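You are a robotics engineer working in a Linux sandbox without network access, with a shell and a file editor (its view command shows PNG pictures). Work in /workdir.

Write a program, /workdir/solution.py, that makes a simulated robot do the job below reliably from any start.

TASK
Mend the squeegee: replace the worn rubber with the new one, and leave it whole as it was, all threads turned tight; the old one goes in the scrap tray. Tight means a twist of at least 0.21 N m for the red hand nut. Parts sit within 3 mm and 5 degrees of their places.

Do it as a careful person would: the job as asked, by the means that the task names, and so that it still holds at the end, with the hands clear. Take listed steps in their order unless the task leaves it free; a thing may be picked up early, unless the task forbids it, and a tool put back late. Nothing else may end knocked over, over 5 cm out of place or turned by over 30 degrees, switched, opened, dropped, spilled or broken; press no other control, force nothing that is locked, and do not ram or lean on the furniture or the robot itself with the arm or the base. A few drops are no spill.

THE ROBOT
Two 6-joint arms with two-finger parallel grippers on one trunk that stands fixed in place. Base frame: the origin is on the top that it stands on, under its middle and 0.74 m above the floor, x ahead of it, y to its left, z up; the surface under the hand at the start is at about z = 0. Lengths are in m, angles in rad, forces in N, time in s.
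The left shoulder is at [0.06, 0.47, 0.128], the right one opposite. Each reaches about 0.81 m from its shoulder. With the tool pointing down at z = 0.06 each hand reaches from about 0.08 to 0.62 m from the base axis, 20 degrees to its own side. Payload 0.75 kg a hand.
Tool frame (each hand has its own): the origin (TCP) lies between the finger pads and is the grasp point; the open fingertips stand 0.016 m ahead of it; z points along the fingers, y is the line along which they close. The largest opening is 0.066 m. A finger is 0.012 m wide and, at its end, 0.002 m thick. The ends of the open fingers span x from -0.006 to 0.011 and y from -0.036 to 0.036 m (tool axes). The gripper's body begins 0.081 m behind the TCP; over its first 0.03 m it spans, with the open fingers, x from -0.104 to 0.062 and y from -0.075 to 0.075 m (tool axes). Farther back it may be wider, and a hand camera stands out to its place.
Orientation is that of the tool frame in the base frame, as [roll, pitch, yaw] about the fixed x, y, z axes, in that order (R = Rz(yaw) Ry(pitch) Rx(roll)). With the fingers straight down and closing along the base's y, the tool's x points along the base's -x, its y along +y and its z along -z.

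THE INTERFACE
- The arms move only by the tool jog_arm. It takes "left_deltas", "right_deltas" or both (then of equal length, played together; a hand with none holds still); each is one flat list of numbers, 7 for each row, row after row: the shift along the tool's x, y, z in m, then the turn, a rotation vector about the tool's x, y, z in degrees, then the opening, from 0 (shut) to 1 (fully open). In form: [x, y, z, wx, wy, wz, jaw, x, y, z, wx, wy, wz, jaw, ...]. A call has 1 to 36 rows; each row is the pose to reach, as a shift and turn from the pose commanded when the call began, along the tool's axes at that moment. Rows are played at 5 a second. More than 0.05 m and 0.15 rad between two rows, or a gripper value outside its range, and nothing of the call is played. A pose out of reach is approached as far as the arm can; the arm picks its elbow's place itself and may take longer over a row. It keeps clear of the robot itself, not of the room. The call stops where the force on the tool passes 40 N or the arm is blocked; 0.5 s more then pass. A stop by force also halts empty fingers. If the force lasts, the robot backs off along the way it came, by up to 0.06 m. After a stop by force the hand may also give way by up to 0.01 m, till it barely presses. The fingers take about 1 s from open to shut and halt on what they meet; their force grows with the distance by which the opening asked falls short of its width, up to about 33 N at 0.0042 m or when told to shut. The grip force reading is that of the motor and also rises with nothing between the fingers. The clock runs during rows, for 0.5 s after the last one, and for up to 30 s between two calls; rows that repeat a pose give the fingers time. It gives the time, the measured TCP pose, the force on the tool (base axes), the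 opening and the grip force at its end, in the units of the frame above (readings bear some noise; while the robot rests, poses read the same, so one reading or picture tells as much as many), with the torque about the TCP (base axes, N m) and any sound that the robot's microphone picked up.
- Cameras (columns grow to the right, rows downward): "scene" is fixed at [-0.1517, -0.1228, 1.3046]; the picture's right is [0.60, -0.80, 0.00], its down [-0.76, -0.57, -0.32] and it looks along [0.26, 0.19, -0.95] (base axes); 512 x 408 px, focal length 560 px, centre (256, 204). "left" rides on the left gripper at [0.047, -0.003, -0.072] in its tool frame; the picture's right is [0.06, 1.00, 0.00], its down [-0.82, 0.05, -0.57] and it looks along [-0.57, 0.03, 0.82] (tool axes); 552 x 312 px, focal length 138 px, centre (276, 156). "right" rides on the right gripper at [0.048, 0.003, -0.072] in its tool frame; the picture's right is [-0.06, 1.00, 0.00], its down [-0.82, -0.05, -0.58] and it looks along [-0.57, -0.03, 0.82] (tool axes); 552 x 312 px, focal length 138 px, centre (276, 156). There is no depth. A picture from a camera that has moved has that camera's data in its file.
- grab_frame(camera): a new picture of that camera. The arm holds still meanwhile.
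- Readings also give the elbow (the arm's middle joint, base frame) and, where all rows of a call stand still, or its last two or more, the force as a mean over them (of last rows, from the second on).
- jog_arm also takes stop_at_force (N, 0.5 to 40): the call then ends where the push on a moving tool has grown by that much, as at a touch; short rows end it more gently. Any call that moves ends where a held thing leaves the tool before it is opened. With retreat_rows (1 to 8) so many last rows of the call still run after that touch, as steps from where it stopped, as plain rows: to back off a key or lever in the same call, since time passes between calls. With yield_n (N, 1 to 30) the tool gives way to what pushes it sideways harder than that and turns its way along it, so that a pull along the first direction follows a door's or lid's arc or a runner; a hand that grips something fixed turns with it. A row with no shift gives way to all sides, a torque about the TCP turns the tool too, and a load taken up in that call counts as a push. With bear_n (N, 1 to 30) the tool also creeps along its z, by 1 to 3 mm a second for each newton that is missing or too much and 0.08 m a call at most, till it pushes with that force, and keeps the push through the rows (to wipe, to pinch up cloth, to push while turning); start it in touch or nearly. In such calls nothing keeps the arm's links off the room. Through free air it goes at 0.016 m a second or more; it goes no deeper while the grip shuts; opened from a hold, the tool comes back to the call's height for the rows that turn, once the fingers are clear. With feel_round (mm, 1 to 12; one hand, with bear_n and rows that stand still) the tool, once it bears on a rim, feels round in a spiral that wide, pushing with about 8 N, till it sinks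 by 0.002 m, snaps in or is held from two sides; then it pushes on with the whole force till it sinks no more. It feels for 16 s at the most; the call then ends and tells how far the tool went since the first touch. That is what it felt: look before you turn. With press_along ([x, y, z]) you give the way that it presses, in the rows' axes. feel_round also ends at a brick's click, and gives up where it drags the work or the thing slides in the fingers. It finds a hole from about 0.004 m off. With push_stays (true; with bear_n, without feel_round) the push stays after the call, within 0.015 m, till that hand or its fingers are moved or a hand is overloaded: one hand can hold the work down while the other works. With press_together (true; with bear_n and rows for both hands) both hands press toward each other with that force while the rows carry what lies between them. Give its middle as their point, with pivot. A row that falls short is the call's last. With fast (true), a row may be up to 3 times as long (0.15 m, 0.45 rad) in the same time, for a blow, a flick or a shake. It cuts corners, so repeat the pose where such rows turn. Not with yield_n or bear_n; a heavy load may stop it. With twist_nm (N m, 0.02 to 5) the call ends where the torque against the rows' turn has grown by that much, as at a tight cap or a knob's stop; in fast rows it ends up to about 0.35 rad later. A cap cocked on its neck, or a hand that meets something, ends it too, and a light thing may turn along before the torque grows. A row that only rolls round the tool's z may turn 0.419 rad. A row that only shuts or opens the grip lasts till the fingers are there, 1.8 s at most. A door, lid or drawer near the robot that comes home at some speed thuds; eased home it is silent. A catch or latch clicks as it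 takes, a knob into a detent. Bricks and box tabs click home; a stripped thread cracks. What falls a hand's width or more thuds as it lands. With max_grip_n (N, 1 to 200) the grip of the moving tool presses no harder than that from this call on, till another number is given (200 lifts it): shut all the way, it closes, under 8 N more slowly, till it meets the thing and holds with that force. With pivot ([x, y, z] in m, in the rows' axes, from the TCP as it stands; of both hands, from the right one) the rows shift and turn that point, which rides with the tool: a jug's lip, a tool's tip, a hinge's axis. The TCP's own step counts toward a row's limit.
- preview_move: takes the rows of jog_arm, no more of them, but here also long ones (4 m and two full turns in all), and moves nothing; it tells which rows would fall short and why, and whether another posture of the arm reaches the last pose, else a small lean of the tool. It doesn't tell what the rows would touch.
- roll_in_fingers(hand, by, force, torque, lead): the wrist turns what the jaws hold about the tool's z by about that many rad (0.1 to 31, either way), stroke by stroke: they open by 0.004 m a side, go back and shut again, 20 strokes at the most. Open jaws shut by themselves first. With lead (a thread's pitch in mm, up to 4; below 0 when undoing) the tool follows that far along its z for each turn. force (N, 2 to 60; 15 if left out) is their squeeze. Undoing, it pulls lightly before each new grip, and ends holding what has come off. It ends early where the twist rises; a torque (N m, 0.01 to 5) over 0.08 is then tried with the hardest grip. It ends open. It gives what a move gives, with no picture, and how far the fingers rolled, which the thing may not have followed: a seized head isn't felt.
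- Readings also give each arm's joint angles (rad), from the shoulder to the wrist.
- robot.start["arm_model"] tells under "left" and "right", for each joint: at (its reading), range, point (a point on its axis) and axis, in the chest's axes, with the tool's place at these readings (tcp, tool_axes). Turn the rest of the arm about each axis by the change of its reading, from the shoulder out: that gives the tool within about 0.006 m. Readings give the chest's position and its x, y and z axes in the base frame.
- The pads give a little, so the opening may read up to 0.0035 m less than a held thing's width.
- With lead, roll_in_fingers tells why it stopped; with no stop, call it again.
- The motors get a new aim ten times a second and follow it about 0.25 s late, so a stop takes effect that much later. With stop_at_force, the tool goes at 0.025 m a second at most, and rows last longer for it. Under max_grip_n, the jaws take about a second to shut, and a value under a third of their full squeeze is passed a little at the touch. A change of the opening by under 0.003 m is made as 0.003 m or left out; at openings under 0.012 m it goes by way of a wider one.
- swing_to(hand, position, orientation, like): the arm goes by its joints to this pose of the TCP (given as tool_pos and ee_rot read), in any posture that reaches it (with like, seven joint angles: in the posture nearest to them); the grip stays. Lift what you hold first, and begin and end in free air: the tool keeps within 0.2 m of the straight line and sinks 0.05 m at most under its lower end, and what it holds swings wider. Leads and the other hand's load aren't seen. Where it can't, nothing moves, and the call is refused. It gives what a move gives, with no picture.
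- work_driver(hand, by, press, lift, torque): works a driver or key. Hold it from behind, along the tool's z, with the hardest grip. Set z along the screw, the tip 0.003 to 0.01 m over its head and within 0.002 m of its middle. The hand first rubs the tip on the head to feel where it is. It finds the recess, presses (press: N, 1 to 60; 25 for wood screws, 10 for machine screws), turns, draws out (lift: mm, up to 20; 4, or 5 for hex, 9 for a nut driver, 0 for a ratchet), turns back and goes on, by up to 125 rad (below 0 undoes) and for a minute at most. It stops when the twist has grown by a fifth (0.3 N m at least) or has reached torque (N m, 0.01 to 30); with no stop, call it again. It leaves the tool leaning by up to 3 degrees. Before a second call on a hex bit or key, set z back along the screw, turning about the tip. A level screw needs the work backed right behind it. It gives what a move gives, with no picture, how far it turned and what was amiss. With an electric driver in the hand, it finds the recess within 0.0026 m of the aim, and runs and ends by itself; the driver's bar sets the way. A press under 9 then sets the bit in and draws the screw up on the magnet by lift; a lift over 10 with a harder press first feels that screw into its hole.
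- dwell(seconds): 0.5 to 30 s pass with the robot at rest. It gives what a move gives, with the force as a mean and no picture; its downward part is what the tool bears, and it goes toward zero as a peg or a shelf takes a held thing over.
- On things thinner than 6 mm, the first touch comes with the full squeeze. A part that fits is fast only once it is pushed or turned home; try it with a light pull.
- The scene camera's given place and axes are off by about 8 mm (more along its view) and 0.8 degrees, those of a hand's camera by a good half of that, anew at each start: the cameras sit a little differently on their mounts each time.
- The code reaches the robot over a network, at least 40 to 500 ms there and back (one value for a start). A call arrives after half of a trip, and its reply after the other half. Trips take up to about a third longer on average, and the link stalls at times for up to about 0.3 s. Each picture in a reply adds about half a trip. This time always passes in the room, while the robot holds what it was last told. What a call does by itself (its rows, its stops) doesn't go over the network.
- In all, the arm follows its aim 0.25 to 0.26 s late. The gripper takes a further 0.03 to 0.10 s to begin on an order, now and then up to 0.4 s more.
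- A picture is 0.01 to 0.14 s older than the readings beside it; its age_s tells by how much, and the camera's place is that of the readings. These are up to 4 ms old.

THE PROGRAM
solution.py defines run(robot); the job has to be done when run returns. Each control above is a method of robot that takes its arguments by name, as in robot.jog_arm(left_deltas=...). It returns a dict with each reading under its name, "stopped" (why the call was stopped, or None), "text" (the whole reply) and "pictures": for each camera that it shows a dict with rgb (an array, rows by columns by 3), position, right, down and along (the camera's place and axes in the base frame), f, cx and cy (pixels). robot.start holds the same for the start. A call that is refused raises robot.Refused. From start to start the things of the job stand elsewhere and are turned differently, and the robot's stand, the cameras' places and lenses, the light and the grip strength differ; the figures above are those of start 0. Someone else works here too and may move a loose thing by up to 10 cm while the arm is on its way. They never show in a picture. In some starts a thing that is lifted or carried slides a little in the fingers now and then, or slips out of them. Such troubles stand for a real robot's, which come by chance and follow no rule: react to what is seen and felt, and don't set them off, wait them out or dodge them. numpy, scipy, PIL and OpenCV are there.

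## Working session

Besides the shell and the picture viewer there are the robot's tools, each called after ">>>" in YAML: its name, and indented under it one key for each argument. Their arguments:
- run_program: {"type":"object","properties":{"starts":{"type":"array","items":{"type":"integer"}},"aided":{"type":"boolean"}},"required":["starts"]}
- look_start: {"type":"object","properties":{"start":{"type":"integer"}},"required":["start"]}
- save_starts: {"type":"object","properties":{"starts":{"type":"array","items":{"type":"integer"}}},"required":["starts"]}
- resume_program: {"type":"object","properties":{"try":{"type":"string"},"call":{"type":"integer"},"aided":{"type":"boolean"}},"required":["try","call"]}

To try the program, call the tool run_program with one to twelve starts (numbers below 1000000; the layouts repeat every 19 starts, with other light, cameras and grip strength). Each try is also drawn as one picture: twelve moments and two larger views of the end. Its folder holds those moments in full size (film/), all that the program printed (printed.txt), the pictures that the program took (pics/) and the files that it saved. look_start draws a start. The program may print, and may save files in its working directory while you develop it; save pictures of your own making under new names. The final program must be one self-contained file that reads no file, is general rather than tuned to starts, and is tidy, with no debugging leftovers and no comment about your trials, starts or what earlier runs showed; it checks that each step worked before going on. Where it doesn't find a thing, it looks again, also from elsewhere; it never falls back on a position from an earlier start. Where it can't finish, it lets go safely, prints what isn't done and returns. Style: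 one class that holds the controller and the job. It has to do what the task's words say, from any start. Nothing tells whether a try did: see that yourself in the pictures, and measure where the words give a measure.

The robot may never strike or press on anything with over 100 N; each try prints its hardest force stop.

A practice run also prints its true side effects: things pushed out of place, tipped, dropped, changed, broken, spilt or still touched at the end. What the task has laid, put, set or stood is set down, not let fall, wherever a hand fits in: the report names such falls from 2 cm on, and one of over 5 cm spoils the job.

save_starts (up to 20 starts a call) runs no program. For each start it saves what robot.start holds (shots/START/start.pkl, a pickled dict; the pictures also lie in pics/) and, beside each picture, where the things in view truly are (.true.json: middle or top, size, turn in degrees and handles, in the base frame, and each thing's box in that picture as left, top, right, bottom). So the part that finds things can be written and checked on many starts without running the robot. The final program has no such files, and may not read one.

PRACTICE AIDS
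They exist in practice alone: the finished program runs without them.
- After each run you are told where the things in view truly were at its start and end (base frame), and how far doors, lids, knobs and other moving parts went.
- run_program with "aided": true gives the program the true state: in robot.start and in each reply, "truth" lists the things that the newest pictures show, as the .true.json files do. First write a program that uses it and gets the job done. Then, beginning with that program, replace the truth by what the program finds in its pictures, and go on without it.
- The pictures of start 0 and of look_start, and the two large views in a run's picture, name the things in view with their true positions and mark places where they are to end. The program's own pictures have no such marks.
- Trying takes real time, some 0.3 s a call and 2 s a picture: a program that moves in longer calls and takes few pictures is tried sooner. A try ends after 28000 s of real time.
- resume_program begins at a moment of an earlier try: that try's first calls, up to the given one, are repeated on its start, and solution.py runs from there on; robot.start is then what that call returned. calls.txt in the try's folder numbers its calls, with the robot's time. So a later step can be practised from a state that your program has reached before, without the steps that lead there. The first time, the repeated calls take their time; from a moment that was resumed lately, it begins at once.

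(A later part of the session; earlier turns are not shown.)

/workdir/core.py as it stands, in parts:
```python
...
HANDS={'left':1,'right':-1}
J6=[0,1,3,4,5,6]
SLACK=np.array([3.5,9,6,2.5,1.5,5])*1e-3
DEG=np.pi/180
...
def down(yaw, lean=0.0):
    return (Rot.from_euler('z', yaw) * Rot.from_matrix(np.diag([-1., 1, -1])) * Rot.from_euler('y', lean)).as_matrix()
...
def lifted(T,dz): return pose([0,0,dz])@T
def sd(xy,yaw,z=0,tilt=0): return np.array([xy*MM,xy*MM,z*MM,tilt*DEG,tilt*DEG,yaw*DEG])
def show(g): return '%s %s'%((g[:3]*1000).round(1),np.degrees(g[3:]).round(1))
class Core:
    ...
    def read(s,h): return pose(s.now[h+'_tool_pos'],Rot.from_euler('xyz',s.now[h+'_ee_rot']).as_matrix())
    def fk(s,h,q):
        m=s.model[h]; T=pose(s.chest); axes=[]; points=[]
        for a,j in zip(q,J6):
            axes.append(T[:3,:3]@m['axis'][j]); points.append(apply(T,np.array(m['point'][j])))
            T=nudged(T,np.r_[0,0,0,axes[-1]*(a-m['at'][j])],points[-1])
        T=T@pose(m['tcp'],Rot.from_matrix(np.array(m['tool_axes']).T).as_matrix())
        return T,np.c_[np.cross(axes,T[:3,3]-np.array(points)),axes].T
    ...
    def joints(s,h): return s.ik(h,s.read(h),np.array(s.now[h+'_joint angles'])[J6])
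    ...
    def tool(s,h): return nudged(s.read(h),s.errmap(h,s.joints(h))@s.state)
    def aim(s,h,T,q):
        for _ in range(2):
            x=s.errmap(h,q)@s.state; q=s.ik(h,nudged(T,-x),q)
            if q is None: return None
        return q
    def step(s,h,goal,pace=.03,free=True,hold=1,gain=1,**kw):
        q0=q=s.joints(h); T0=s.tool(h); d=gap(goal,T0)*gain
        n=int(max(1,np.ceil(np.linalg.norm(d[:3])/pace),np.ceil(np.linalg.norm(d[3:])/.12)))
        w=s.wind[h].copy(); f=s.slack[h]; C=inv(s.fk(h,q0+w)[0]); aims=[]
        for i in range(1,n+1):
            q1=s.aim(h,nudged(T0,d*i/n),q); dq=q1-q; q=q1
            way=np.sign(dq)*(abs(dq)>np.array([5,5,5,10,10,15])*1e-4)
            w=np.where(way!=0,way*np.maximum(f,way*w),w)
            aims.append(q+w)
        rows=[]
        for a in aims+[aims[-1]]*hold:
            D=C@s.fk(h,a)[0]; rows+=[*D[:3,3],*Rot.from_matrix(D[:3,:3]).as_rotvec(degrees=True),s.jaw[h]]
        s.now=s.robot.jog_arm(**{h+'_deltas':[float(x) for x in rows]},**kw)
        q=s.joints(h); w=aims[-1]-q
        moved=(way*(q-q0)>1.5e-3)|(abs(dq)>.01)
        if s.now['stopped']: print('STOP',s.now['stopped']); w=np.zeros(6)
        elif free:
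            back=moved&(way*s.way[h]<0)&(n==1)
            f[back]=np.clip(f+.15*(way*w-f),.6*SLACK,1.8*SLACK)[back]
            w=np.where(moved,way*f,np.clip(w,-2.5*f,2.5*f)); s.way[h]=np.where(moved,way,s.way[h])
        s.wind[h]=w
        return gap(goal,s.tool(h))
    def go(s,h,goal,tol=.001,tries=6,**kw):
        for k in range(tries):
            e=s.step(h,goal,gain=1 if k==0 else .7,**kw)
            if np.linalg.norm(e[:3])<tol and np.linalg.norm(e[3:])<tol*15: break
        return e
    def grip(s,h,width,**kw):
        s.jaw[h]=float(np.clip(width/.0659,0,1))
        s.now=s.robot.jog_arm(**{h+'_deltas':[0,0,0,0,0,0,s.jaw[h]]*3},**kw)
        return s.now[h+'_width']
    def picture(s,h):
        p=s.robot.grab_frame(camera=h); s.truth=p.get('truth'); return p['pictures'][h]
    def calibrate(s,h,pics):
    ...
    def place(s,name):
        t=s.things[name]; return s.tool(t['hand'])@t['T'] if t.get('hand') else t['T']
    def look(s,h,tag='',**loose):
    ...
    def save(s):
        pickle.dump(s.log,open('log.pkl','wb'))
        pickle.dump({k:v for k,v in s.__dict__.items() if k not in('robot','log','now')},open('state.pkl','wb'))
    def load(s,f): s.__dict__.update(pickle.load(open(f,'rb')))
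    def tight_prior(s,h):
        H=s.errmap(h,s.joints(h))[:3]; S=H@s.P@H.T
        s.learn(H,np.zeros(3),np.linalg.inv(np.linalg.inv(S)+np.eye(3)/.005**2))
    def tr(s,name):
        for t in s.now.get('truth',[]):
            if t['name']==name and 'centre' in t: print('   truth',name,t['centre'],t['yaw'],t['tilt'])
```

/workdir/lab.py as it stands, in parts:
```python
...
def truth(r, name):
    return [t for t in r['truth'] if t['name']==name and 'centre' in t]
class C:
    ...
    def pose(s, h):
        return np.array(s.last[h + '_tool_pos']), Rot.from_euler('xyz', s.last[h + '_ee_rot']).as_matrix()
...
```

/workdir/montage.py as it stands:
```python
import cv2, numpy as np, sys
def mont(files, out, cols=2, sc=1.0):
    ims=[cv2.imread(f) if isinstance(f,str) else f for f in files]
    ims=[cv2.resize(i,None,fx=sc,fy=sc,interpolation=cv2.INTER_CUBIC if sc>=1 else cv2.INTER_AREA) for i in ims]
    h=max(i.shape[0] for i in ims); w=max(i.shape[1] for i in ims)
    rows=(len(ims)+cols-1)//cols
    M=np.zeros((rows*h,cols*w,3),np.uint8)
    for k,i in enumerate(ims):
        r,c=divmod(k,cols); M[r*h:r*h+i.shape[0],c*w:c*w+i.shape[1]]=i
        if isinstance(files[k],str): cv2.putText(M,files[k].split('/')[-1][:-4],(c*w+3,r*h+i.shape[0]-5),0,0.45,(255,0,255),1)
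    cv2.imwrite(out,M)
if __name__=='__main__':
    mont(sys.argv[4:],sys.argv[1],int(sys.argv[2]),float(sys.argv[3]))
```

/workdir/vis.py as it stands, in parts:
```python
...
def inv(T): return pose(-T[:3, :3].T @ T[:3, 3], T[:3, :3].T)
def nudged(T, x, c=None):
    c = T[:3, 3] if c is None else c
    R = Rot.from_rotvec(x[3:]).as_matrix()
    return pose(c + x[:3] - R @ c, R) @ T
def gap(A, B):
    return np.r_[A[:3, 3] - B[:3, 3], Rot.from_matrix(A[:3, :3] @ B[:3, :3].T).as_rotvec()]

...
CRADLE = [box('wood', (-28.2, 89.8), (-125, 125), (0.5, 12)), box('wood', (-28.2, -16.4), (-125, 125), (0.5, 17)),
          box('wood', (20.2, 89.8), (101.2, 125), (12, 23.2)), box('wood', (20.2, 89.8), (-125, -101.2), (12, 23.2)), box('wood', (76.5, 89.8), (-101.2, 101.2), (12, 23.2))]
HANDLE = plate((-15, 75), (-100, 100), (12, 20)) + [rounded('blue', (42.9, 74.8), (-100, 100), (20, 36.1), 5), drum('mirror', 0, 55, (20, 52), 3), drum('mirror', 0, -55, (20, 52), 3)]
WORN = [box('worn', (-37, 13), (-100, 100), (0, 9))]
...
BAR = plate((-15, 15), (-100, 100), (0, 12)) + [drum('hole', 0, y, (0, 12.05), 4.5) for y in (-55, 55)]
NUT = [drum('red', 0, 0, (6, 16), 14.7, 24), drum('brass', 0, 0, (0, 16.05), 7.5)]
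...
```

>>> run_program:
  starts: [0]
  aided: true

```text
start 0: the program ran to its end; ended at 222 s after 127 calls; force stops 0; side effects: none; picture: runs/010_start0/film.png
truly, at the start (base frame, m): new rubber middle [0.221, -0.138, 0.005], turned -168.0 degrees; clamp bar middle [0.23, 0.1, 0.035], turned -90.0 degrees; red hand nut middle [0.23, 0.155, 0.049], turned -90.0 degrees; red hand nut middle [0.23, 0.045, 0.049], turned -90.0 degrees; worn rubber middle [0.218, 0.1, 0.025], turned -90.0 degrees; scrap tray top [0.238, 0.424, 0.004], turned -93.0 degrees; squeegee handle middle [0.26, 0.1, 0.032], turned -90.0 degrees; scrap tray middle [0.238, 0.424, 0.015], turned -93.0 degrees; leaflet middle [0.571, 0.057, 0.133], turned -86.0 degrees
truly, at the end (base frame, m): new rubber middle [0.221, -0.138, 0.005], turned -168.0 degrees; clamp bar middle [0.23, 0.1, 0.035], turned -90.0 degrees; red hand nut middle [0.229, 0.155, 0.056], turned -77.0 degrees; red hand nut middle [0.23, 0.045, 0.049], turned -90.0 degrees; worn rubber middle [0.218, 0.1, 0.025], turned -90.0 degrees; scrap tray top [0.238, 0.424, 0.004], turned -93.0 degrees; squeegee handle middle [0.26, 0.1, 0.032], turned -90.0 degrees; scrap tray middle [0.238, 0.424, 0.015], turned -93.0 degrees; leaflet middle [0.571, 0.057, 0.133], turned -86.0 degrees; yellow ink tub middle [0.65, -0.49, 0.04], turned -110.0 degrees; blue ink tub middle [0.68, -0.36, 0.04], turned -78.0 degrees
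6, -0.07] w 0.029 21.9 None
turn t 167.3 q6 2.897 pos [230.1 154.7  67.4] F [-2.4, 4.6, -0.8] M [-0.14, -0.01, -0.03] w 0.029 22.8 None
look 22 turn [-0.2 -0.2 -0.3] [ 0. -0. -0.]  cradle 48/48 handle 76/77 worn 40/41 bar 38/38 nut1 45/45
[230.  154.4  48.3]
   truth red hand nut [0.23, 0.154, 0.057] 10.0 0
   truth red hand nut [0.23, 0.044, 0.049] -89.0 0
back t 173.5 q6 -2.896 pos [230.2 153.1  67.5] F [-0.6, 1.0, 1.2] M [0.07, 0.09, 0.15] w 0.0419 0.1 None
look 23 back [ 0.1  0.2 -0.2] [0. 0. 0.]  cradle 57/57 handle 50/99 worn 67/69 bar 87/87 nut1 60/60 nut2 41/41
[230.2 154.4  48.3]
[ 0.   0.2 -0.1] [-0.1  0.1 -0. ]
shut t 183.4 q6 -2.889 pos [230.7 153.8  67.5] F [-3.8, 7.4, -0.3] M [-0.16, -0.04, -0.08] w 0.0286 22.3 None
turn t 187.3 q6 2.894 pos [230.2 152.9  68.2] F [-2.8, 3.5, -1.9] M [-0.06, -0.15, -0.08] w 0.0286 22.7 None
look 24 turn [-0.2 -0.1  0.2] [ 0. -0. -0.]  cradle 49/49 handle 79/79 worn 40/41 bar 38/38 nut1 45/45
[229.5 154.4  49. ]
   truth red hand nut [0.229, 0.154, 0.057] -20.0 0
   truth red hand nut [0.23, 0.044, 0.049] -90.0 0
back t 193.6 q6 -2.885 pos [230.  151.8  69. ] F [-0.1, 2.4, 0.3] M [0.1, 0.04, 0.07] w 0.0418 0.1 None
look 25 back [-0.1  0.2 -0.2] [-0.  0.  0.]  cradle 56/56 handle 44/100 worn 66/68 bar 82/83 nut1 57/57 nut2 44/46
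[229.9 154.4  48.2]
[ 0.2 -0.4  0.6] [-0.1 -0.2  0.1]
shut t 201.1 q6 -2.89 pos [230.2 154.7  66.5] F [-2.9, 5.5, 0.3] M [-0.1, -0.02, 0.05] w 0.029 23.3 None
turn t 205.1 q6 2.906 pos [230.3 154.9  66.7] F [-3.0, 6.9, 0.3] M [-0.15, -0.04, -0.07] w 0.029 22.3 None
look 26 turn [-0.2  0.  -0.1] [ 0. -0.  0.]  cradle 49/49 handle 77/77 worn 41/42 bar 38/38 nut1 45/45
[230.1 154.4  48.5]
   truth red hand nut [0.23, 0.154, 0.057] -48.0 0
   truth red hand nut [0.23, 0.044, 0.049] -90.0 0
back t 211.4 q6 -2.892 pos [231.2 154.   66.9] F [-1.3, 0.4, 0.4] M [0.16, 0.04, 0.08] w 0.0419 0.1 None
look 27 back [-0.2  0.  -0.2] [-0.   0.1 -0. ]  cradle 56/56 handle 46/100 worn 65/66 bar 87/88 nut1 61/61 nut2 40/44
[230.5 154.5  48.2]
[-0.  -0.8  0.4] [ 0.  -0.1  0.1]
shut t 215.4 q6 -2.892 pos [230.3 155.1  66.8] F [5.1, -7.3, -0.2] M [0.09, 0.08, -0.05] w 0.029 23.2 None
turn t 219.4 q6 2.897 pos [229.3 155.8  67.5] F [3.8, -6.9, 0.6] M [-0.02, 0.0, -0.11] w 0.029 22.3 None
look 28 turn [ 0.2 -0.4 -0.3] [ 0. -0.  0.]  cradle 49/49 handle 77/77 worn 37/40 bar 38/38 nut1 46/46
[229.8 154.7  48.7]
   truth red hand nut [0.229, 0.155, 0.057] -77.0 0
   truth red hand nut [0.23, 0.045, 0.049] -90.0 0
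```

```bash
cd /workdir && grep -E "^(turn|   truth red hand nut \[0.2.*, 0.15)" runs/010_start0/printed.txt
```

```text
turn t 35.8 q6 2.885 pos [230.7 155.4  60.2] F [1.1, -1.1, 3.1] M [0.16, 0.38, -0.1] w 0.0282 21.7 None
   truth red hand nut [0.23, 0.155, 0.05] -118.0 0
turn t 49.9 q6 2.913 pos [230.  154.6  63.4] F [2.9, -2.6, 0.0] M [0.01, 0.22, -0.12] w 0.0282 22.1 None
   truth red hand nut [0.23, 0.155, 0.051] -147.0 0
turn t 68.7 q6 2.899 pos [230.4 154.1  63.1] F [2.0, -3.5, 0.5] M [0.15, 0.24, -0.11] w 0.0283 22.4 None
   truth red hand nut [0.23, 0.154, 0.052] -177.0 0
turn t 86.2 q6 2.908 pos [230.2 154.2  64.9] F [0.6, -1.0, 0.0] M [0.14, 0.21, -0.09] w 0.0283 22.3 None
   truth red hand nut [0.23, 0.154, 0.054] 154.0 0
turn t 102.5 q6 2.906 pos [230.3 153.3  66.1] F [0.6, 0.7, 0.2] M [-0.05, -0.08, -0.06] w 0.0283 22.7 None
   truth red hand nut [0.23, 0.154, 0.055] 125.0 0
turn t 119.1 q6 2.892 pos [229.9 154.9  67.2] F [-1.8, 2.2, 0.6] M [-0.06, 0.06, -0.13] w 0.0283 21.8 None
   truth red hand nut [0.229, 0.154, 0.056] 95.0 0
turn t 136.6 q6 2.904 pos [229.7 153.7  67.9] F [0.1, -1.1, 0.4] M [-0.13, -0.03, -0.04] w 0.0285 22.7 None
   truth red hand nut [0.229, 0.154, 0.057] 67.0 1
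turn t 150.7 q6 2.899 pos [229.2 156.   64.6] F [2.4, -3.1, 0.9] M [0.15, 0.04, -0.13] w 0.0288 22.3 None
   truth red hand nut [0.229, 0.154, 0.057] 39.0 0
turn t 167.3 q6 2.897 pos [230.1 154.7  67.4] F [-2.4, 4.6, -0.8] M [-0.14, -0.01, -0.03] w 0.029 22.8 None
   truth red hand nut [0.23, 0.154, 0.057] 10.0 0
turn t 187.3 q6 2.894 pos [230.2 152.9  68.2] F [-2.8, 3.5, -1.9] M [-0.06, -0.15, -0.08] w 0.0286 22.7 None
   truth red hand nut [0.229, 0.154, 0.057] -20.0 0
turn t 205.1 q6 2.906 pos [230.3 154.9  66.7] F [-3.0, 6.9, 0.3] M [-0.15, -0.04, -0.07] w 0.029 22.3 None
   truth red hand nut [0.23, 0.154, 0.057] -48.0 0
turn t 219.4 q6 2.897 pos [229.3 155.8  67.5] F [3.8, -6.9, 0.6] M [-0.02, 0.0, -0.11] w 0.029 22.3 None
   truth red hand nut [0.229, 0.155, 0.057] -77.0 0
```

View /workdir/runs/010_start0/film.png

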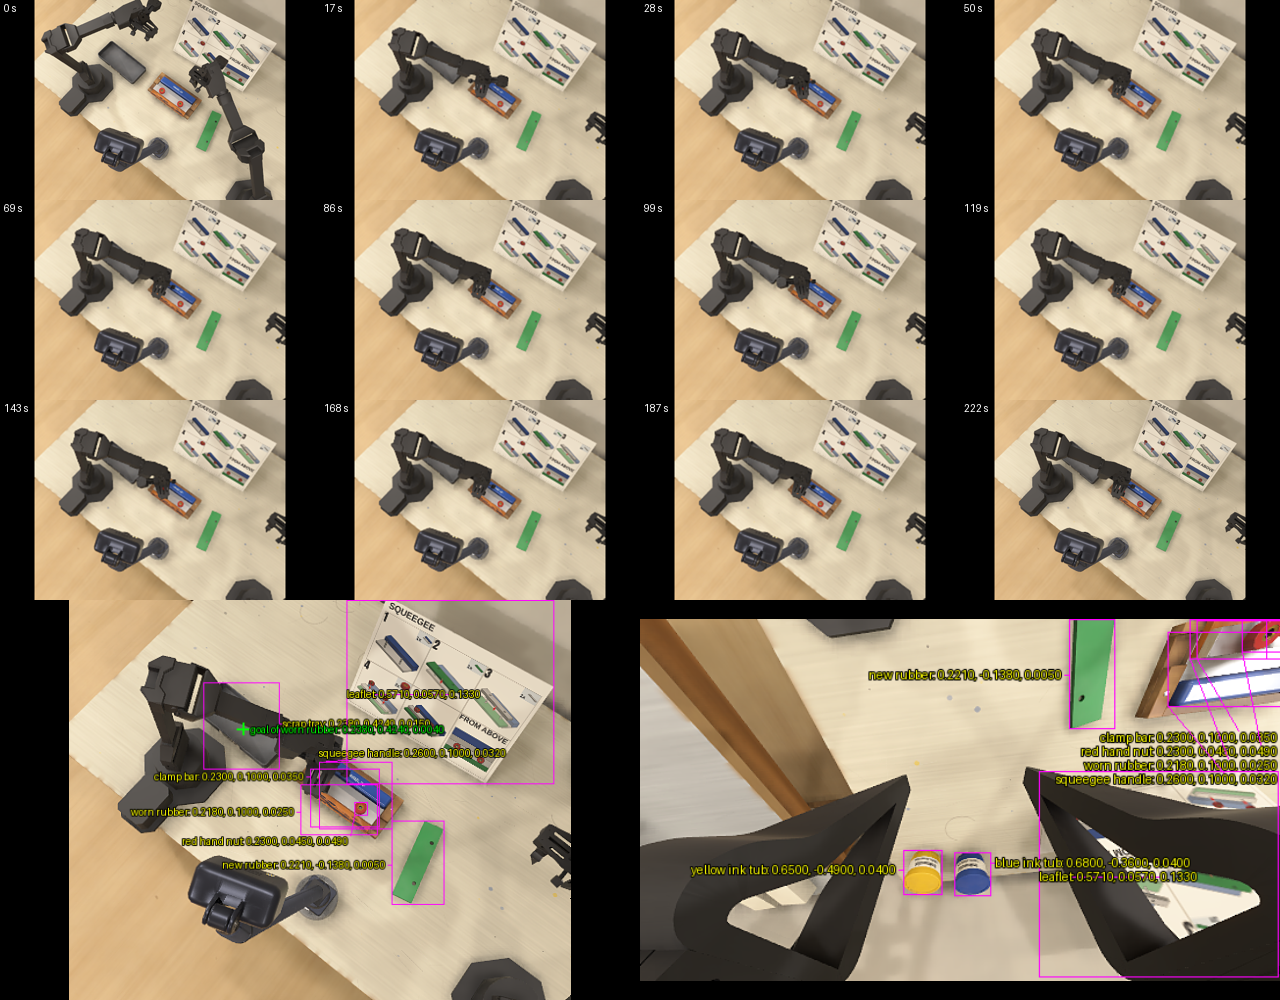

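```bash
cd /workdir && cat > tmp/layouts.py <<'E'
import json,glob,numpy as np,cv2
ims=[]
for s in range(19):
    T={}
    for f in glob.glob(f'shots/{s}/pics/*.true.json')+glob.glob(f'shots/{s}/*.true.json'):
        d=json.load(open(f)); d=d if isinstance(d,list) else d.get('things',d)
        for t in d:
            if 'centre' in t: T[t['name']+str(t['centre'][:2] if 'nut' in t['name'] else '')]=t
    im=np.full((300,330,3),255,np.uint8)
    def px(p): return (int(165-p[1]*270),int(260-p[0]*270))
    for n,t in T.items():
        c=np.array(t['centre'][:2]); a=np.radians(t['yaw']); u=np.array([np.cos(a),np.sin(a)]); v=np.array([-u[1],u[0]]); sz=t['size']
        P=np.array([px(c+i*u*sz[0]/2+j*v*sz[1]/2) for i,j in((1,1),(1,-1),(-1,-1),(-1,1))])
        col=(0,160,0) if 'new' in n else (0,0,255) if 'nut' in n else (0,0,0)
        cv2.polylines(im,[P],True,col,1)
        if 'new' in n: cv2.line(im,px(c),px(c+v*.04),col,1)
    for p,r in(((0,0),.05),((.06,.47),.1),((.06,-.47),.1)): cv2.circle(im,px(p),int(r*270),(150,150,150),1)
    cv2.putText(im,str(s),(5,15),0,.5,(255,0,0)); im[-1]=0; im[:,-1]=0
    ims.append(im)
ims.append(ims[0]*0+255)
cv2.imwrite('tmp/layouts.png',np.vstack([np.hstack(ims[i*5:i*5+5]) for i in range(4)]))
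E
python3 tmp/layouts.py; ls shots/0 shots/0/pics
```

```text
shots/0:
pics
start.pkl

shots/0/pics:
000_left.json
000_left.png
000_left.true.json
000_right.json
000_right.png
000_right.true.json
000_scene.json
000_scene.png
000_scene.true.json
```

View /workdir/tmp/layouts.png

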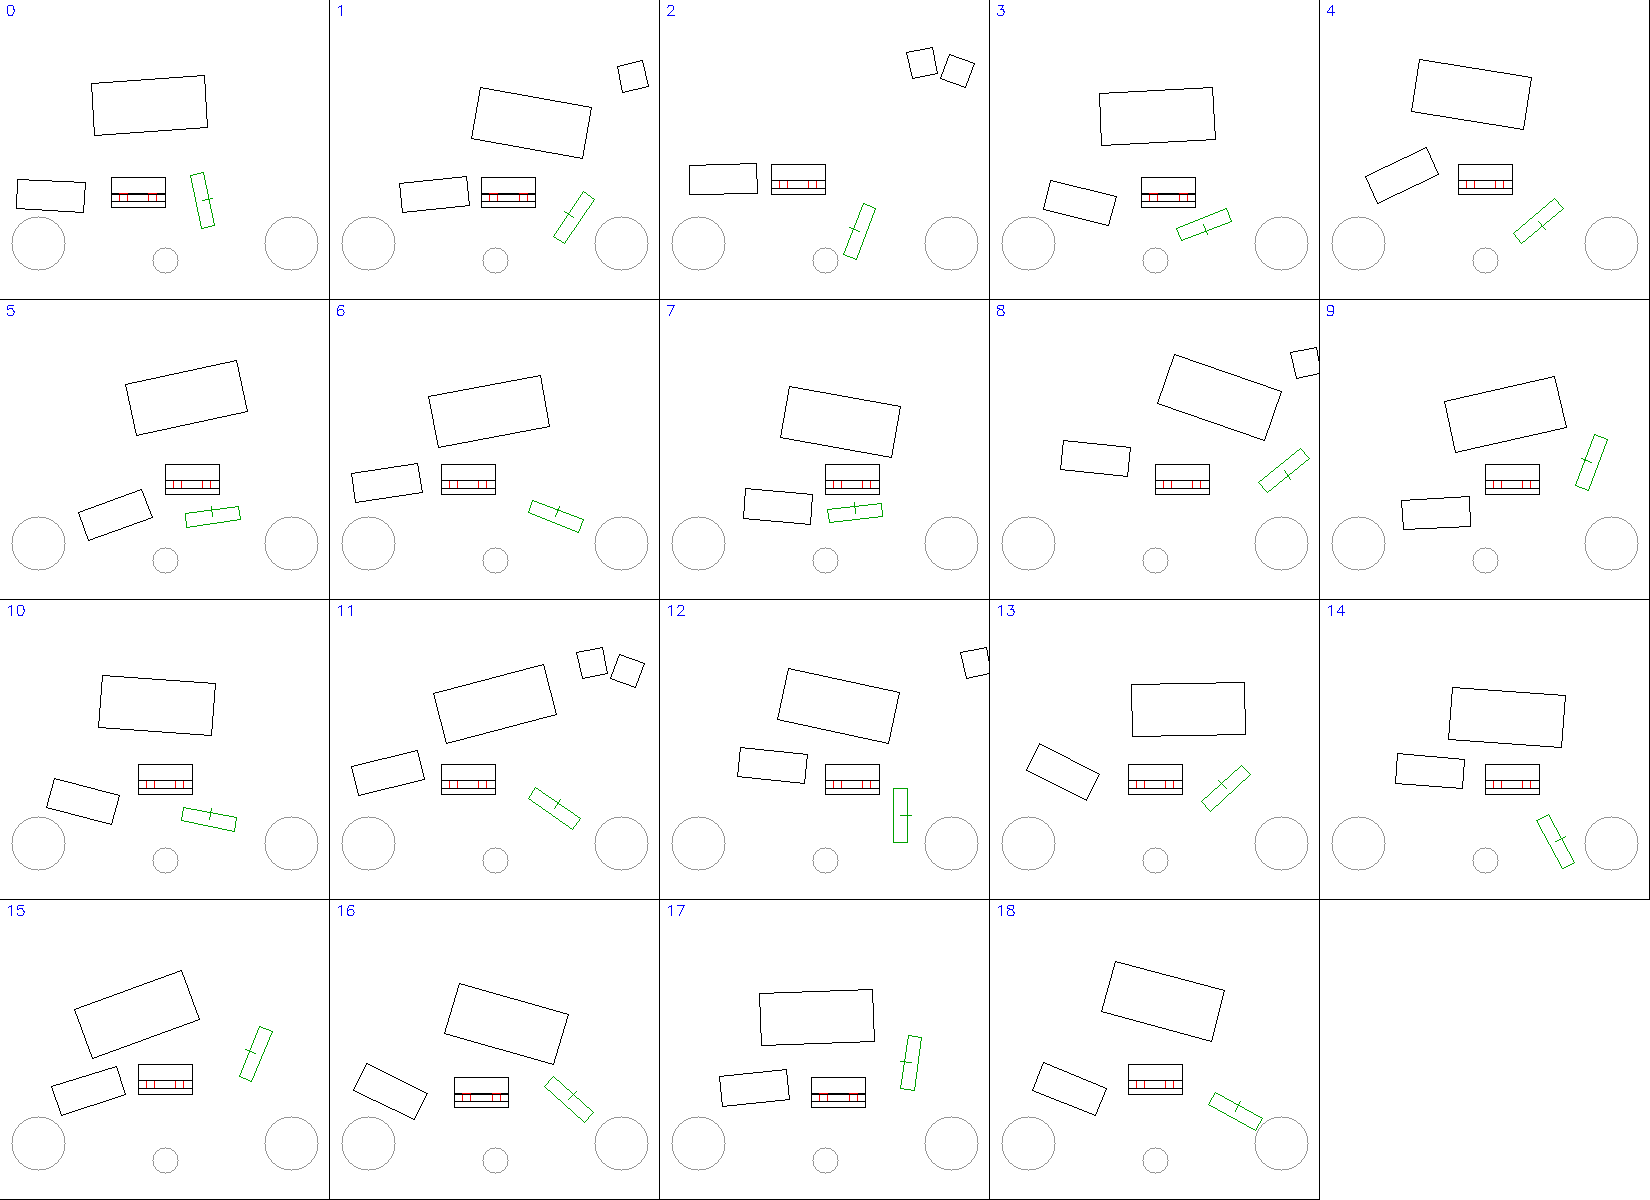

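```bash
cd /workdir && python3 - <<'E'
s=open('core.py').read()
a=s.index('    def step('); b=s.index('    def go(')
new='''    def posture(s,h,T):
        """Joints that put the tool at T, or None."""
        foot=s.chest+s.model[h]['point'][0]; R=T[:3,:3]; d=T[:3,3]-.2*R[:,2]-foot
        q=np.array([-np.arctan2(d[1],d[0]),.2,1.4,0,1.4,0.]); F=s.fk(h,q)[0][:3,:3]
        q[5]=np.arctan2(F[:,0]@R[:,1],F[:,0]@R[:,0])
        q=s.aim(h,T,q)
        if q is None: return None
        q[5]=(q[5]+np.pi)%(2*np.pi)-np.pi
        lo,hi=np.array(s.model[h]['range'])[J6].T
        return q if (q>lo+.05).all() and (q<hi-.05).all() else None
    def step(s,h,goal,pace=.03,free=True,hold=1,gain=1,**kw):
        q0=q=s.joints(h); T0=s.tool(h); goal=nudged(T0,gap(goal,T0)*gain); end=s.posture(h,goal)
        if end is None: raise RuntimeError('out of reach')
        d=np.r_[goal[:3,3]-T0[:3,3],Rot.align_vectors([goal[:3,2]],[T0[:3,2]])[0].as_rotvec()]
        n=int(max(1,np.ceil(np.linalg.norm(d[:3])/pace),np.ceil((abs(end-q0)[[0,3,5]].sum()+np.linalg.norm(d[3:]))/.13)))
        w=s.wind[h].copy(); f=s.slack[h]; aims=[q0+w]; last=q0
        for i in range(1,n+1):
            q=s.aim(h,nudged(T0,d*i/n),q) if i<n else end
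            if q is None: raise RuntimeError('out of reach')
            q1=np.r_[q[:5],q0[5]+(end[5]-q0[5])*i/n]; dq=q1-last; last=q1
            way=np.sign(dq)*(abs(dq)>np.array([5,5,5,10,10,15])*1e-4)
            w=np.where(way!=0,way*np.maximum(f,way*w),w)
            aims.append(q1+w)
        aims+=[aims[-1]]*hold
        for k in range(0,len(aims)-1,22):
            C=inv(s.fk(h,aims[k])[0]); rows=[]
            for a in aims[k+1:k+23]:
                D=C@s.fk(h,a)[0]; rows+=[*D[:3,3],*Rot.from_matrix(D[:3,:3]).as_rotvec(degrees=True),s.jaw[h]]
            s.now=s.robot.jog_arm(**{h+'_deltas':[float(x) for x in rows]},**kw)
            if s.now['stopped']: break
        q=s.joints(h); w=aims[-1]-q
        moved=(way*(q-q0)>1.5e-3)|(abs(dq)>.01)
        if s.now['stopped']: print('STOP',s.now['stopped']); w=np.zeros(6)
        elif free:
            back=moved&(way*s.way[h]<0)&(n==1)
            f[back]=np.clip(f+.15*(way*w-f),.6*SLACK,1.8*SLACK)[back]
            w=np.where(moved,way*f,np.clip(w,-2.5*f,2.5*f)); s.way[h]=np.where(moved,way,s.way[h])
        s.wind[h]=w
    def roll(s,h,by,rise=0,pace=.4,**kw):
        n=int(np.ceil(abs(by)/pace)); rows=[]
        for i in list(range(1,n+1))+[n]: rows+=[0,0,-rise*i/n,0,0,float(np.degrees(by*i/n)),s.jaw[h]]
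        s.now=s.robot.jog_arm(**{h+'_deltas':rows},**kw)
        s.wind[h][5]=-np.sign(by)*s.slack[h][5]
        if s.now['stopped']: s.wind[h]*=0
    def say(c,h,tag): print(tag,'t',c.now['t'],'q6',c.now[h+'_joint angles'][6],'pos',(c.tool(h)[:3,3]*1000),'F',c.now[h+'_ft_force'],'M',c.now[h+'_moment'],'w',c.now[h+'_width'],c.now[h+'_grasp_force'],c.now['stopped'])
    def hold(s,h,name):
        t=s.things[name]; t['T']=inv(s.tool(h))@t['T']; t['hand']=h
    def free(s,name):
        t=s.things[name]; t['T']=s.place(name); t['hand']=None
    def yaw(s,h):
        T=s.tool(h); return np.arctan2(-T[1,0],-T[0,0])
'''
s=s[:a]+new+s[b:]
s=s.replace("            e=s.step(h,goal,gain=1 if k==0 else .7,**kw)\n","            s.step(h,goal,gain=1 if k==0 else .7,**kw); e=gap(goal,s.tool(h))\n")
s=s.replace("for t in s.now.get('truth',[]):","for t in s.truth:")
open('core.py','w').write(s)
E
cat > solution.py <<'E'
import sys; sys.path.insert(0,'/workdir')
from core import *
from lab import truth
def run(robot):
    c = Core(robot)
    try: job(c,robot)
    finally: c.save()
def job(c,robot):
    sq=np.array(truth(robot.start,'squeegee handle')[0]['centre'])-[0.03,0,0.032]; c.anchor=sq
    for h,s in HANDS.items():
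        c.tight_prior(h); c.step(h,pose([0.3,0.35*s,0.25],down(0))); c.calibrate(h,[robot.start['pictures'][h],c.picture(h)])
    z=sd(0,0)
    c.things=dict(cradle=dict(T=pose(sq),solids=CRADLE,sd=z),handle=dict(T=pose(sq),solids=HANDLE,sd=sd(.5,.3)),worn=dict(T=pose(sq+[0,0,.02]),solids=WORN,sd=sd(.5,.3)),bar=dict(T=pose(sq+[0,0,.029]),solids=BAR,sd=sd(.5,.3)),
       nut1=dict(T=pose(sq+[0,.055,.041]),solids=NUT,sd=sd(.5,0)),nut2=dict(T=pose(sq+[0,-.055,.041]),solids=NUT,sd=sd(.5,0)))
    h='left'
    c.step(h,pose(sq+[0,.03,.2],down(0))); c.look(h,'high')
    c.step(h,pose(sq+[0,.055,.12],down(-60*DEG))); c.look(h,'mid')
    for nut,y in (('nut1',.055),('nut2',-.055)):
        c.grip(h,.042)
        R=down(-60*DEG)
        c.go(h,pose(sq+[0,y,.085],R)); c.look(h,'over')
        for k in range(7):
            c.roll(h,c.now[h+'_joint angles'][6]+2.9)
            c.look(h,'back',**{nut:sd(1,0,2,2)}); N=c.place(nut)[:3,3]; print(N*1000)
            c.go(h,pose(N+[0,0,.018],down(c.yaw(h))),pace=.01)
            c.grip(h,0,max_grip_n=25)
            if k==0:
                for j in range(10): c.roll(h,-.03); c.say(h,'undo')
            c.roll(h,c.now[h+'_joint angles'][6]-2.9,rise=.0011); c.say(h,'turn')
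            if k<6: c.grip(h,.042)
        c.look(h,'free',**{nut:sd(1,0,2,2)}); c.hold(h,nut); c.tr('red hand nut')
        c.step(h,lifted(c.tool(h),.015),pace=.004); c.say(h,'lift'); c.look(h,'lift',**{nut:sd(1,0,2,2)}); c.tr('red hand nut')
        spot=np.array([.12,.17 if y>0 else .23,0])
        c.step(h,pose(spot+[0,0,.08],down(-90*DEG))); c.go(h,pose(spot+[0,0,.028],down(-90*DEG))); c.look(h,'above',**{nut:sd(1,0,2,2)})
        for k in range(12):
            z=c.place(nut)[2,3]
            c.step(h,lifted(c.tool(h),-.002),free=False); c.say(h,'down %.1f'%(c.place(nut)[2,3]*1000))
            if z<.001: break
        c.grip(h,.042); c.free(nut); c.step(h,lifted(c.tool(h),.07)); c.look(h,'set',**{nut:sd(1,0,2,2)}); c.tr('red hand nut')
    c.grip(h,.048)
    R=down(-90*DEG)
    c.go(h,pose(sq+[0,0,.085],R)); c.look(h,'overbar')
    B=c.place('bar'); c.go(h,B@pose([0,-.004,.015],R),pace=.01); c.look(h,'atbar'); print(show(c.go(h,c.place('bar')@pose([0,-.004,.015],R),pace=.01)))
    c.grip(h,0,max_grip_n=200); c.say(h,'bar'); c.look(h,'gripbar'); c.hold(h,'bar'); T=c.tool(h)
    for k in range(1,8):
        c.step(h,lifted(T,.005*k)); c.say(h,'up'); c.look(h,'up'); c.tr('clamp bar'); c.tr('squeegee handle')
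E
```

```text
(no output)
```

>>> run_program:
  starts: [0]
  aided: true

```text
start 0: the program ran to its end; ended at 346 s after 204 calls; force stops 0; side effects: sq bar is still touched; picture: runs/011_start0/film.png
truly, at the start (base frame, m): new rubber middle [0.221, -0.138, 0.005], turned -168.0 degrees; clamp bar middle [0.23, 0.1, 0.035], turned -90.0 degrees; red hand nut middle [0.23, 0.155, 0.049], turned -90.0 degrees; red hand nut middle [0.23, 0.045, 0.049], turned -90.0 degrees; worn rubber middle [0.218, 0.1, 0.025], turned -90.0 degrees; scrap tray top [0.238, 0.424, 0.004], turned -93.0 degrees; squeegee handle middle [0.26, 0.1, 0.032], turned -90.0 degrees; scrap tray middle [0.238, 0.424, 0.015], turned -93.0 degrees; leaflet middle [0.571, 0.057, 0.133], turned -86.0 degrees
truly, at the end (base frame, m): new rubber middle [0.221, -0.138, 0.005], turned -168.0 degrees; clamp bar middle [0.229, 0.101, 0.069], turned -90.0 degrees; red hand nut middle [0.118, 0.169, 0.008], turned -131.0 degrees; red hand nut middle [0.121, 0.227, 0.008], turned -130.0 degrees; worn rubber middle [0.217, 0.101, 0.025], turned -90.0 degrees; squeegee handle middle [0.26, 0.101, 0.032], turned -90.0 degrees; scrap tray middle [0.238, 0.424, 0.015], turned -93.0 degrees; leaflet middle [0.571, 0.057, 0.133], turned -86.0 degrees; yellow ink tub middle [0.65, -0.49, 0.04], turned -110.0 degrees; blue ink tub middle [0.68, -0.36, 0.04], turned -78.0 degrees
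1 -0. ]  cradle 49/50 handle 86/114 worn 43/44 bar 90/90 nut1 41/42
[0.7 0.6 0.1] [ 0.3  0.  -0.2]
bar t 331.1 q6 -0.429 pos [229.3  97.4  43.9] F [-2.7, 6.9, 1.0] M [-0.41, -0.08, -0.08] w 0.0294 33.2 None
look 29 gripbar [ 0.2 -0.2  0.2] [-0.  0. -0.]  cradle 43/43 handle 59/92 worn 29/29 bar 73/75 nut1 42/43
up t 333.1 q6 -0.433 pos [229.1  97.9  46.6] F [0.7, -1.0, -8.3] M [-0.11, -0.05, 0.1] w 0.0294 33.5 None
look 30 up [-0.   0.  -0.2] [ 0.  -0.  -0.1]  cradle 42/42 handle 73/93 worn 30/31 bar 82/83 nut1 47/47
   truth clamp bar [0.229, 0.102, 0.037] -90.0 0
   truth squeegee handle [0.26, 0.101, 0.032] -90.0 0
up t 335.2 q6 -0.433 pos [229.5  96.9  54.3] F [2.6, -2.1, -6.7] M [0.07, 0.15, -0.09] w 0.0294 33.2 None
look 31 up [ 0.1 -0.2  0. ] [-0. -0. -0.]  cradle 45/45 handle 51/87 worn 32/32 bar 91/91 nut1 45/46
   truth clamp bar [0.229, 0.101, 0.045] -90.0 0
   truth squeegee handle [0.26, 0.101, 0.032] -90.0 0
up t 337.2 q6 -0.424 pos [229.7  97.4  58.5] F [1.0, 0.0, -8.6] M [-0.16, -0.04, -0.08] w 0.0294 32.9 None
look 32 up [-0.1 -0.  -0.2] [-0. -0. -0.]  cradle 45/45 handle 45/78 worn 34/34 bar 101/104 nut1 45/46
   truth clamp bar [0.229, 0.102, 0.049] -89.0 0
   truth squeegee handle [0.26, 0.101, 0.032] -90.0 0
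up t 339.3 q6 -0.438 pos [229.   97.8  64.7] F [-0.3, -0.7, -8.4] M [-0.11, -0.12, 0.1] w 0.0294 33.0 None
look 33 up [ 0.1 -0.2  0.2] [-0. -0. -0.]  cradle 50/50 handle 49/81 worn 33/34 bar 102/106 nut1 48/49
   truth clamp bar [0.229, 0.102, 0.056] -90.0 0
   truth squeegee handle [0.26, 0.101, 0.032] -90.0 0
up t 341.5 q6 -0.424 pos [230.9  96.9  69.1] F [0.9, 0.7, -7.8] M [-0.14, -0.03, -0.07] w 0.0294 33.3 None
look 34 up [-0.2  0.1 -0. ] [ 0.  0. -0.]  cradle 49/49 handle 55/81 worn 35/35 bar 98/108 nut1 46/46
   truth clamp bar [0.23, 0.101, 0.06] -89.0 0
   truth squeegee handle [0.26, 0.101, 0.032] -90.0 0
up t 343.6 q6 -0.435 pos [229.   97.3  74.6] F [0.8, -0.7, -7.7] M [-0.09, -0.08, 0.07] w 0.0294 32.8 None
look 35 up [ 0.1 -0.1 -0. ] [ 0.  -0.1  0. ]  cradle 52/52 handle 67/84 worn 36/36 bar 92/108 nut1 50/50
   truth clamp bar [0.229, 0.102, 0.066] -90.0 0
   truth squeegee handle [0.26, 0.101, 0.032] -90.0 0
up t 345.7 q6 -0.435 pos [229.2  97.2  77.9] F [0.4, -0.6, -8.1] M [-0.17, -0.01, -0.02] w 0.0294 32.7 None
look 36 up [-0.1 -0.1  0.1] [-0. -0. -0.]  cradle 53/53 handle 60/85 worn 35/35 bar 97/110 nut1 50/50
   truth clamp bar [0.229, 0.101, 0.069] -90.0 0
   truth squeegee handle [0.26, 0.101, 0.032] -90.0 0
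```

```bash
cd /workdir && grep -E "^(undo|lift|down|look .* (free|lift|above|set)|   truth red)" runs/011_start0/printed.txt | head -48; cd runs/011_start0; ls *.png | tr '\n' ' '; python3 ../../montage.py m.png 2 0.75 v011_lift.png v012_above.png v013_set.png v036_up.png
```

```text
undo t 31.9 q6 -2.873 pos [230.1 155.5  58.3] F [-2.6, 3.3, -0.2] M [-0.06, 0.23, -0.25] w 0.0282 22.2 None
undo t 33.0 q6 -2.843 pos [230.1 155.5  58.2] F [-0.4, 2.0, 2.5] M [-0.04, 0.37, -0.18] w 0.0282 22.8 None
undo t 34.2 q6 -2.812 pos [230.2 155.4  58.2] F [0.5, 2.1, 2.4] M [0.02, 0.34, -0.15] w 0.0282 22.9 None
undo t 35.4 q6 -2.779 pos [230.2 155.4  58.2] F [-1.4, 1.9, 1.9] M [0.05, 0.35, -0.15] w 0.0282 22.5 None
undo t 36.6 q6 -2.751 pos [230.2 155.4  58.2] F [-4.0, 7.2, -0.9] M [-0.35, 0.08, -0.17] w 0.0282 22.0 None
undo t 37.8 q6 -2.717 pos [230.2 155.3  58.2] F [-0.3, 2.3, 1.4] M [0.05, 0.32, -0.11] w 0.0282 22.0 None
undo t 39.1 q6 -2.695 pos [230.2 155.3  58.2] F [-4.1, 6.6, -0.2] M [-0.21, 0.19, -0.14] w 0.0282 21.7 None
undo t 40.3 q6 -2.662 pos [230.2 155.2  58.2] F [0.3, 0.9, 2.4] M [-0.02, 0.32, -0.14] w 0.0282 22.1 None
undo t 41.5 q6 -2.632 pos [230.2 155.2  58.2] F [-4.3, 7.0, -0.3] M [-0.27, 0.08, -0.15] w 0.0282 22.3 None
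undo t 42.7 q6 -2.601 pos [230.3 155.2  58.2] F [-0.8, 2.0, 2.5] M [-0.02, 0.26, -0.11] w 0.0282 22.1 None
look 11 free [ 0.2 -0.7 -0.6] [ 0.  -0.1  0.1]  cradle 48/48 handle 76/76 worn 37/40 bar 43/43 nut1 45/45
   truth red hand nut [0.23, 0.156, 0.057] 64.0 1
   truth red hand nut [0.229, 0.046, 0.049] -90.0 0
lift t 142.9 q6 2.896 pos [229.5 156.7  79.1] F [0.2, 0.0, -5.9] M [-0.11, -0.1, -0.09] w 0.0285 20.8 None
look 12 lift [ 0.2 -0.1 -0.1] [ 0. -0.  0.]  cradle 51/51 handle 83/83 worn 40/42 bar 34/34 nut1 44/44
   truth red hand nut [0.23, 0.155, 0.071] 64.0 1
   truth red hand nut [0.229, 0.046, 0.049] -90.0 0
look 13 above [-2.  -2.  -0.1] [-0.1 -0.1 -0.2]  cradle 93/95 handle 1/15 worn 19/20 bar 30/33 nut1 46/46
down 10.0 t 155.7 q6 -0.209 pos [118.  168.   26.8] F [1.2, -0.3, 3.4] M [0.15, -0.03, 0.04] w 0.0285 22.1 None
down 8.4 t 156.9 q6 -0.209 pos [117.9 167.3  25.2] F [0.4, -0.6, 2.5] M [0.14, -0.01, 0.01] w 0.0285 22.0 None
down 6.2 t 158.1 q6 -0.209 pos [118.  167.4  23. ] F [0.3, -1.3, 3.1] M [0.11, -0.05, 0.01] w 0.0285 21.9 None
down 4.5 t 159.3 q6 -0.209 pos [117.7 167.3  21.3] F [0.4, -1.3, 4.0] M [0.16, 0.0, 0.01] w 0.0285 21.6 None
down 3.0 t 160.6 q6 -0.209 pos [117.8 166.7  19.9] F [0.7, -1.4, 3.8] M [0.17, -0.02, 0.0] w 0.0285 22.1 None
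down 0.2 t 161.8 q6 -0.209 pos [117.7 167.   17.1] F [1.5, -0.7, 3.3] M [0.13, -0.01, 0.02] w 0.0285 21.5 None
down -0.4 t 163.0 q6 -0.211 pos [117.7 167.   16.5] F [0.6, -0.2, 8.4] M [0.2, -0.07, 0.03] w 0.0285 21.8 None
look 14 set [-0.  -0.  -0.4] [ 0.   0.  -0.1]  cradle 82/82 handle 12/30 bar 7/13 nut1 35/35
   truth red hand nut [0.118, 0.169, 0.008] -131.0 0
   truth red hand nut [0.229, 0.046, 0.049] -90.0 0
undo t 181.0 q6 -2.855 pos [230.   46.7  57.8] F [0.3, 3.5, 2.2] M [0.11, 0.2, -0.22] w 0.0286 22.1 None
undo t 182.2 q6 -2.829 pos [229.9  46.6  57.8] F [-0.3, 3.5, 1.2] M [0.07, 0.16, -0.22] w 0.0286 22.0 None
undo t 183.4 q6 -2.796 pos [229.9  46.6  57.8] F [0.9, 1.2, 2.8] M [0.12, 0.11, -0.19] w 0.0286 23.0 None
undo t 184.6 q6 -2.768 pos [229.9  46.5  57.8] F [0.5, 4.0, 2.3] M [0.14, 0.18, -0.22] w 0.0286 22.3 None
undo t 185.8 q6 -2.737 pos [229.9  46.4  57.8] F [-3.8, 11.0, 0.1] M [-0.15, -0.08, -0.25] w 0.0286 22.6 None
undo t 186.9 q6 -2.707 pos [230.   46.4  57.8] F [0.2, 3.3, 2.4] M [0.11, 0.04, -0.19] w 0.0286 22.4 None
undo t 188.1 q6 -2.672 pos [230.   46.3  57.7] F [0.5, 2.7, 2.6] M [0.15, 0.17, -0.17] w 0.0286 21.7 None
undo t 189.3 q6 -2.648 pos [229.9  46.2  57.7] F [0.4, 2.6, 2.1] M [0.06, 0.19, -0.18] w 0.0286 21.8 None
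undo t 190.6 q6 -2.615 pos [229.9  46.2  57.7] F [0.1, 3.4, 3.0] M [0.09, 0.17, -0.15] w 0.0286 22.2 None
undo t 191.8 q6 -2.585 pos [229.9  46.1  57.8] F [-1.0, 3.2, 1.6] M [0.05, 0.13, -0.15] w 0.0286 22.1 None
look 23 free [0.4 0.1 0.3] [-0.  -0.1 -0. ]  cradle 73/80 handle 51/69 worn 43/46 bar 53/53 nut2 45/45
   truth red hand nut [0.118, 0.169, 0.008] -131.0 0
   truth red hand nut [0.23, 0.046, 0.057] 59.0 1
lift t 291.1 q6 2.894 pos [231.1  47.8  79.3] F [-1.4, -0.5, -4.7] M [-0.15, -0.02, -0.1] w 0.0286 21.6 None
look 24 lift [0.2 0.2 0. ] [ 0. -0.  0.]  cradle 73/79 handle 60/75 worn 43/46 bar 46/46 nut2 47/47
   truth red hand nut [0.118, 0.169, 0.008] -131.0 0
   truth red hand nut [0.23, 0.048, 0.071] 59.0 0
look 25 above [-0.7 -0.4 -1.6] [ 0.1  0.1 -0.2]  cradle 74/74 nut1 39/39 nut2 47/47
down 6.7 t 302.2 q6 -0.271 pos [120.3 228.2  24.3] F [-0.9, -0.9, 3.6] M [0.13, -0.03, 0.02] w 0.0286 22.0 None
down 4.9 t 303.4 q6 -0.271 pos [120.8 227.4  22.5] F [-0.1, -1.3, 2.9] M [0.13, 0.13, -0.02] w 0.0286 22.2 None
film.png v001_high.png v002_mid.png v003_over.png v004_back.png v005_back.png v006_back.png v007_back.png v008_back.png v009_back.png v010_back.png v011_free.png v012_lift.png v013_above.png v014_set.png v015_over.png v016_back.png v017_back.png v018_back.png v019_back.png v020_back.png v021_back.png v022_back.png v023_free.png v024_lift.png v025_above.png v026_set.png v027_overbar.png v028_atbar.png v029_gripbar.png v030_up.png v031_up.png v032_up.png v033_up.png v034_up.png v035_up.png v036_up.png [ WARN:0@0.013] global loadsave.cpp:275 findDecoder imread_('v011_lift.png'): can't open/read file: check file path/integrity
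[ WARN:0@0.013] global loadsave.cpp:275 findDecoder imread_('v012_above.png'): can't open/read file: check file path/integrity
[ WARN:0@0.013] global loadsave.cpp:275 findDecoder imread_('v013_set.png'): can't open/read file: check file path/integrity
Traceback (most recent call last):
  File "/workdir/runs/011_start0/../../montage.py", line 13, in <module>
    mont(sys.argv[4:],sys.argv[1],int(sys.argv[2]),float(sys.argv[3]))
    ~~~~^^^^^^^^^^^^^^^^^^^^^^^^^^^^^^^^^^^^^^^^^^^^^^^^^^^^^^^^^^^^^^
  File "/workdir/runs/011_start0/../../montage.py", line 4, in mont
    ims=[cv2.resize(i,None,fx=sc,fy=sc,interpolation=cv2.INTER_CUBIC if sc>=1 else cv2.INTER_AREA) for i in ims]
         ~~~~~~~~~~^^^^^^^^^^^^^^^^^^^^^^^^^^^^^^^^^^^^^^^^^^^^^^^^^^^^^^^^^^^^^^^^^^^^^^^^^^^^^^^
cv2.error: OpenCV(4.12.0) /io/opencv/modules/imgproc/src/resize.cpp:4208: error: (-215:Assertion failed) !ssize.empty() in function 'resize'
```

View /workdir/runs/011_start0/m.png

```text
The path /workdir/runs/011_start0/m.png does not exist. Please provide a valid path.
```

```bash
cd /workdir/runs/011_start0; python3 ../../montage.py m.png 2 0.75 v012_lift.png v013_above.png v026_set.png v036_up.png
```

```text
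(no output)
```

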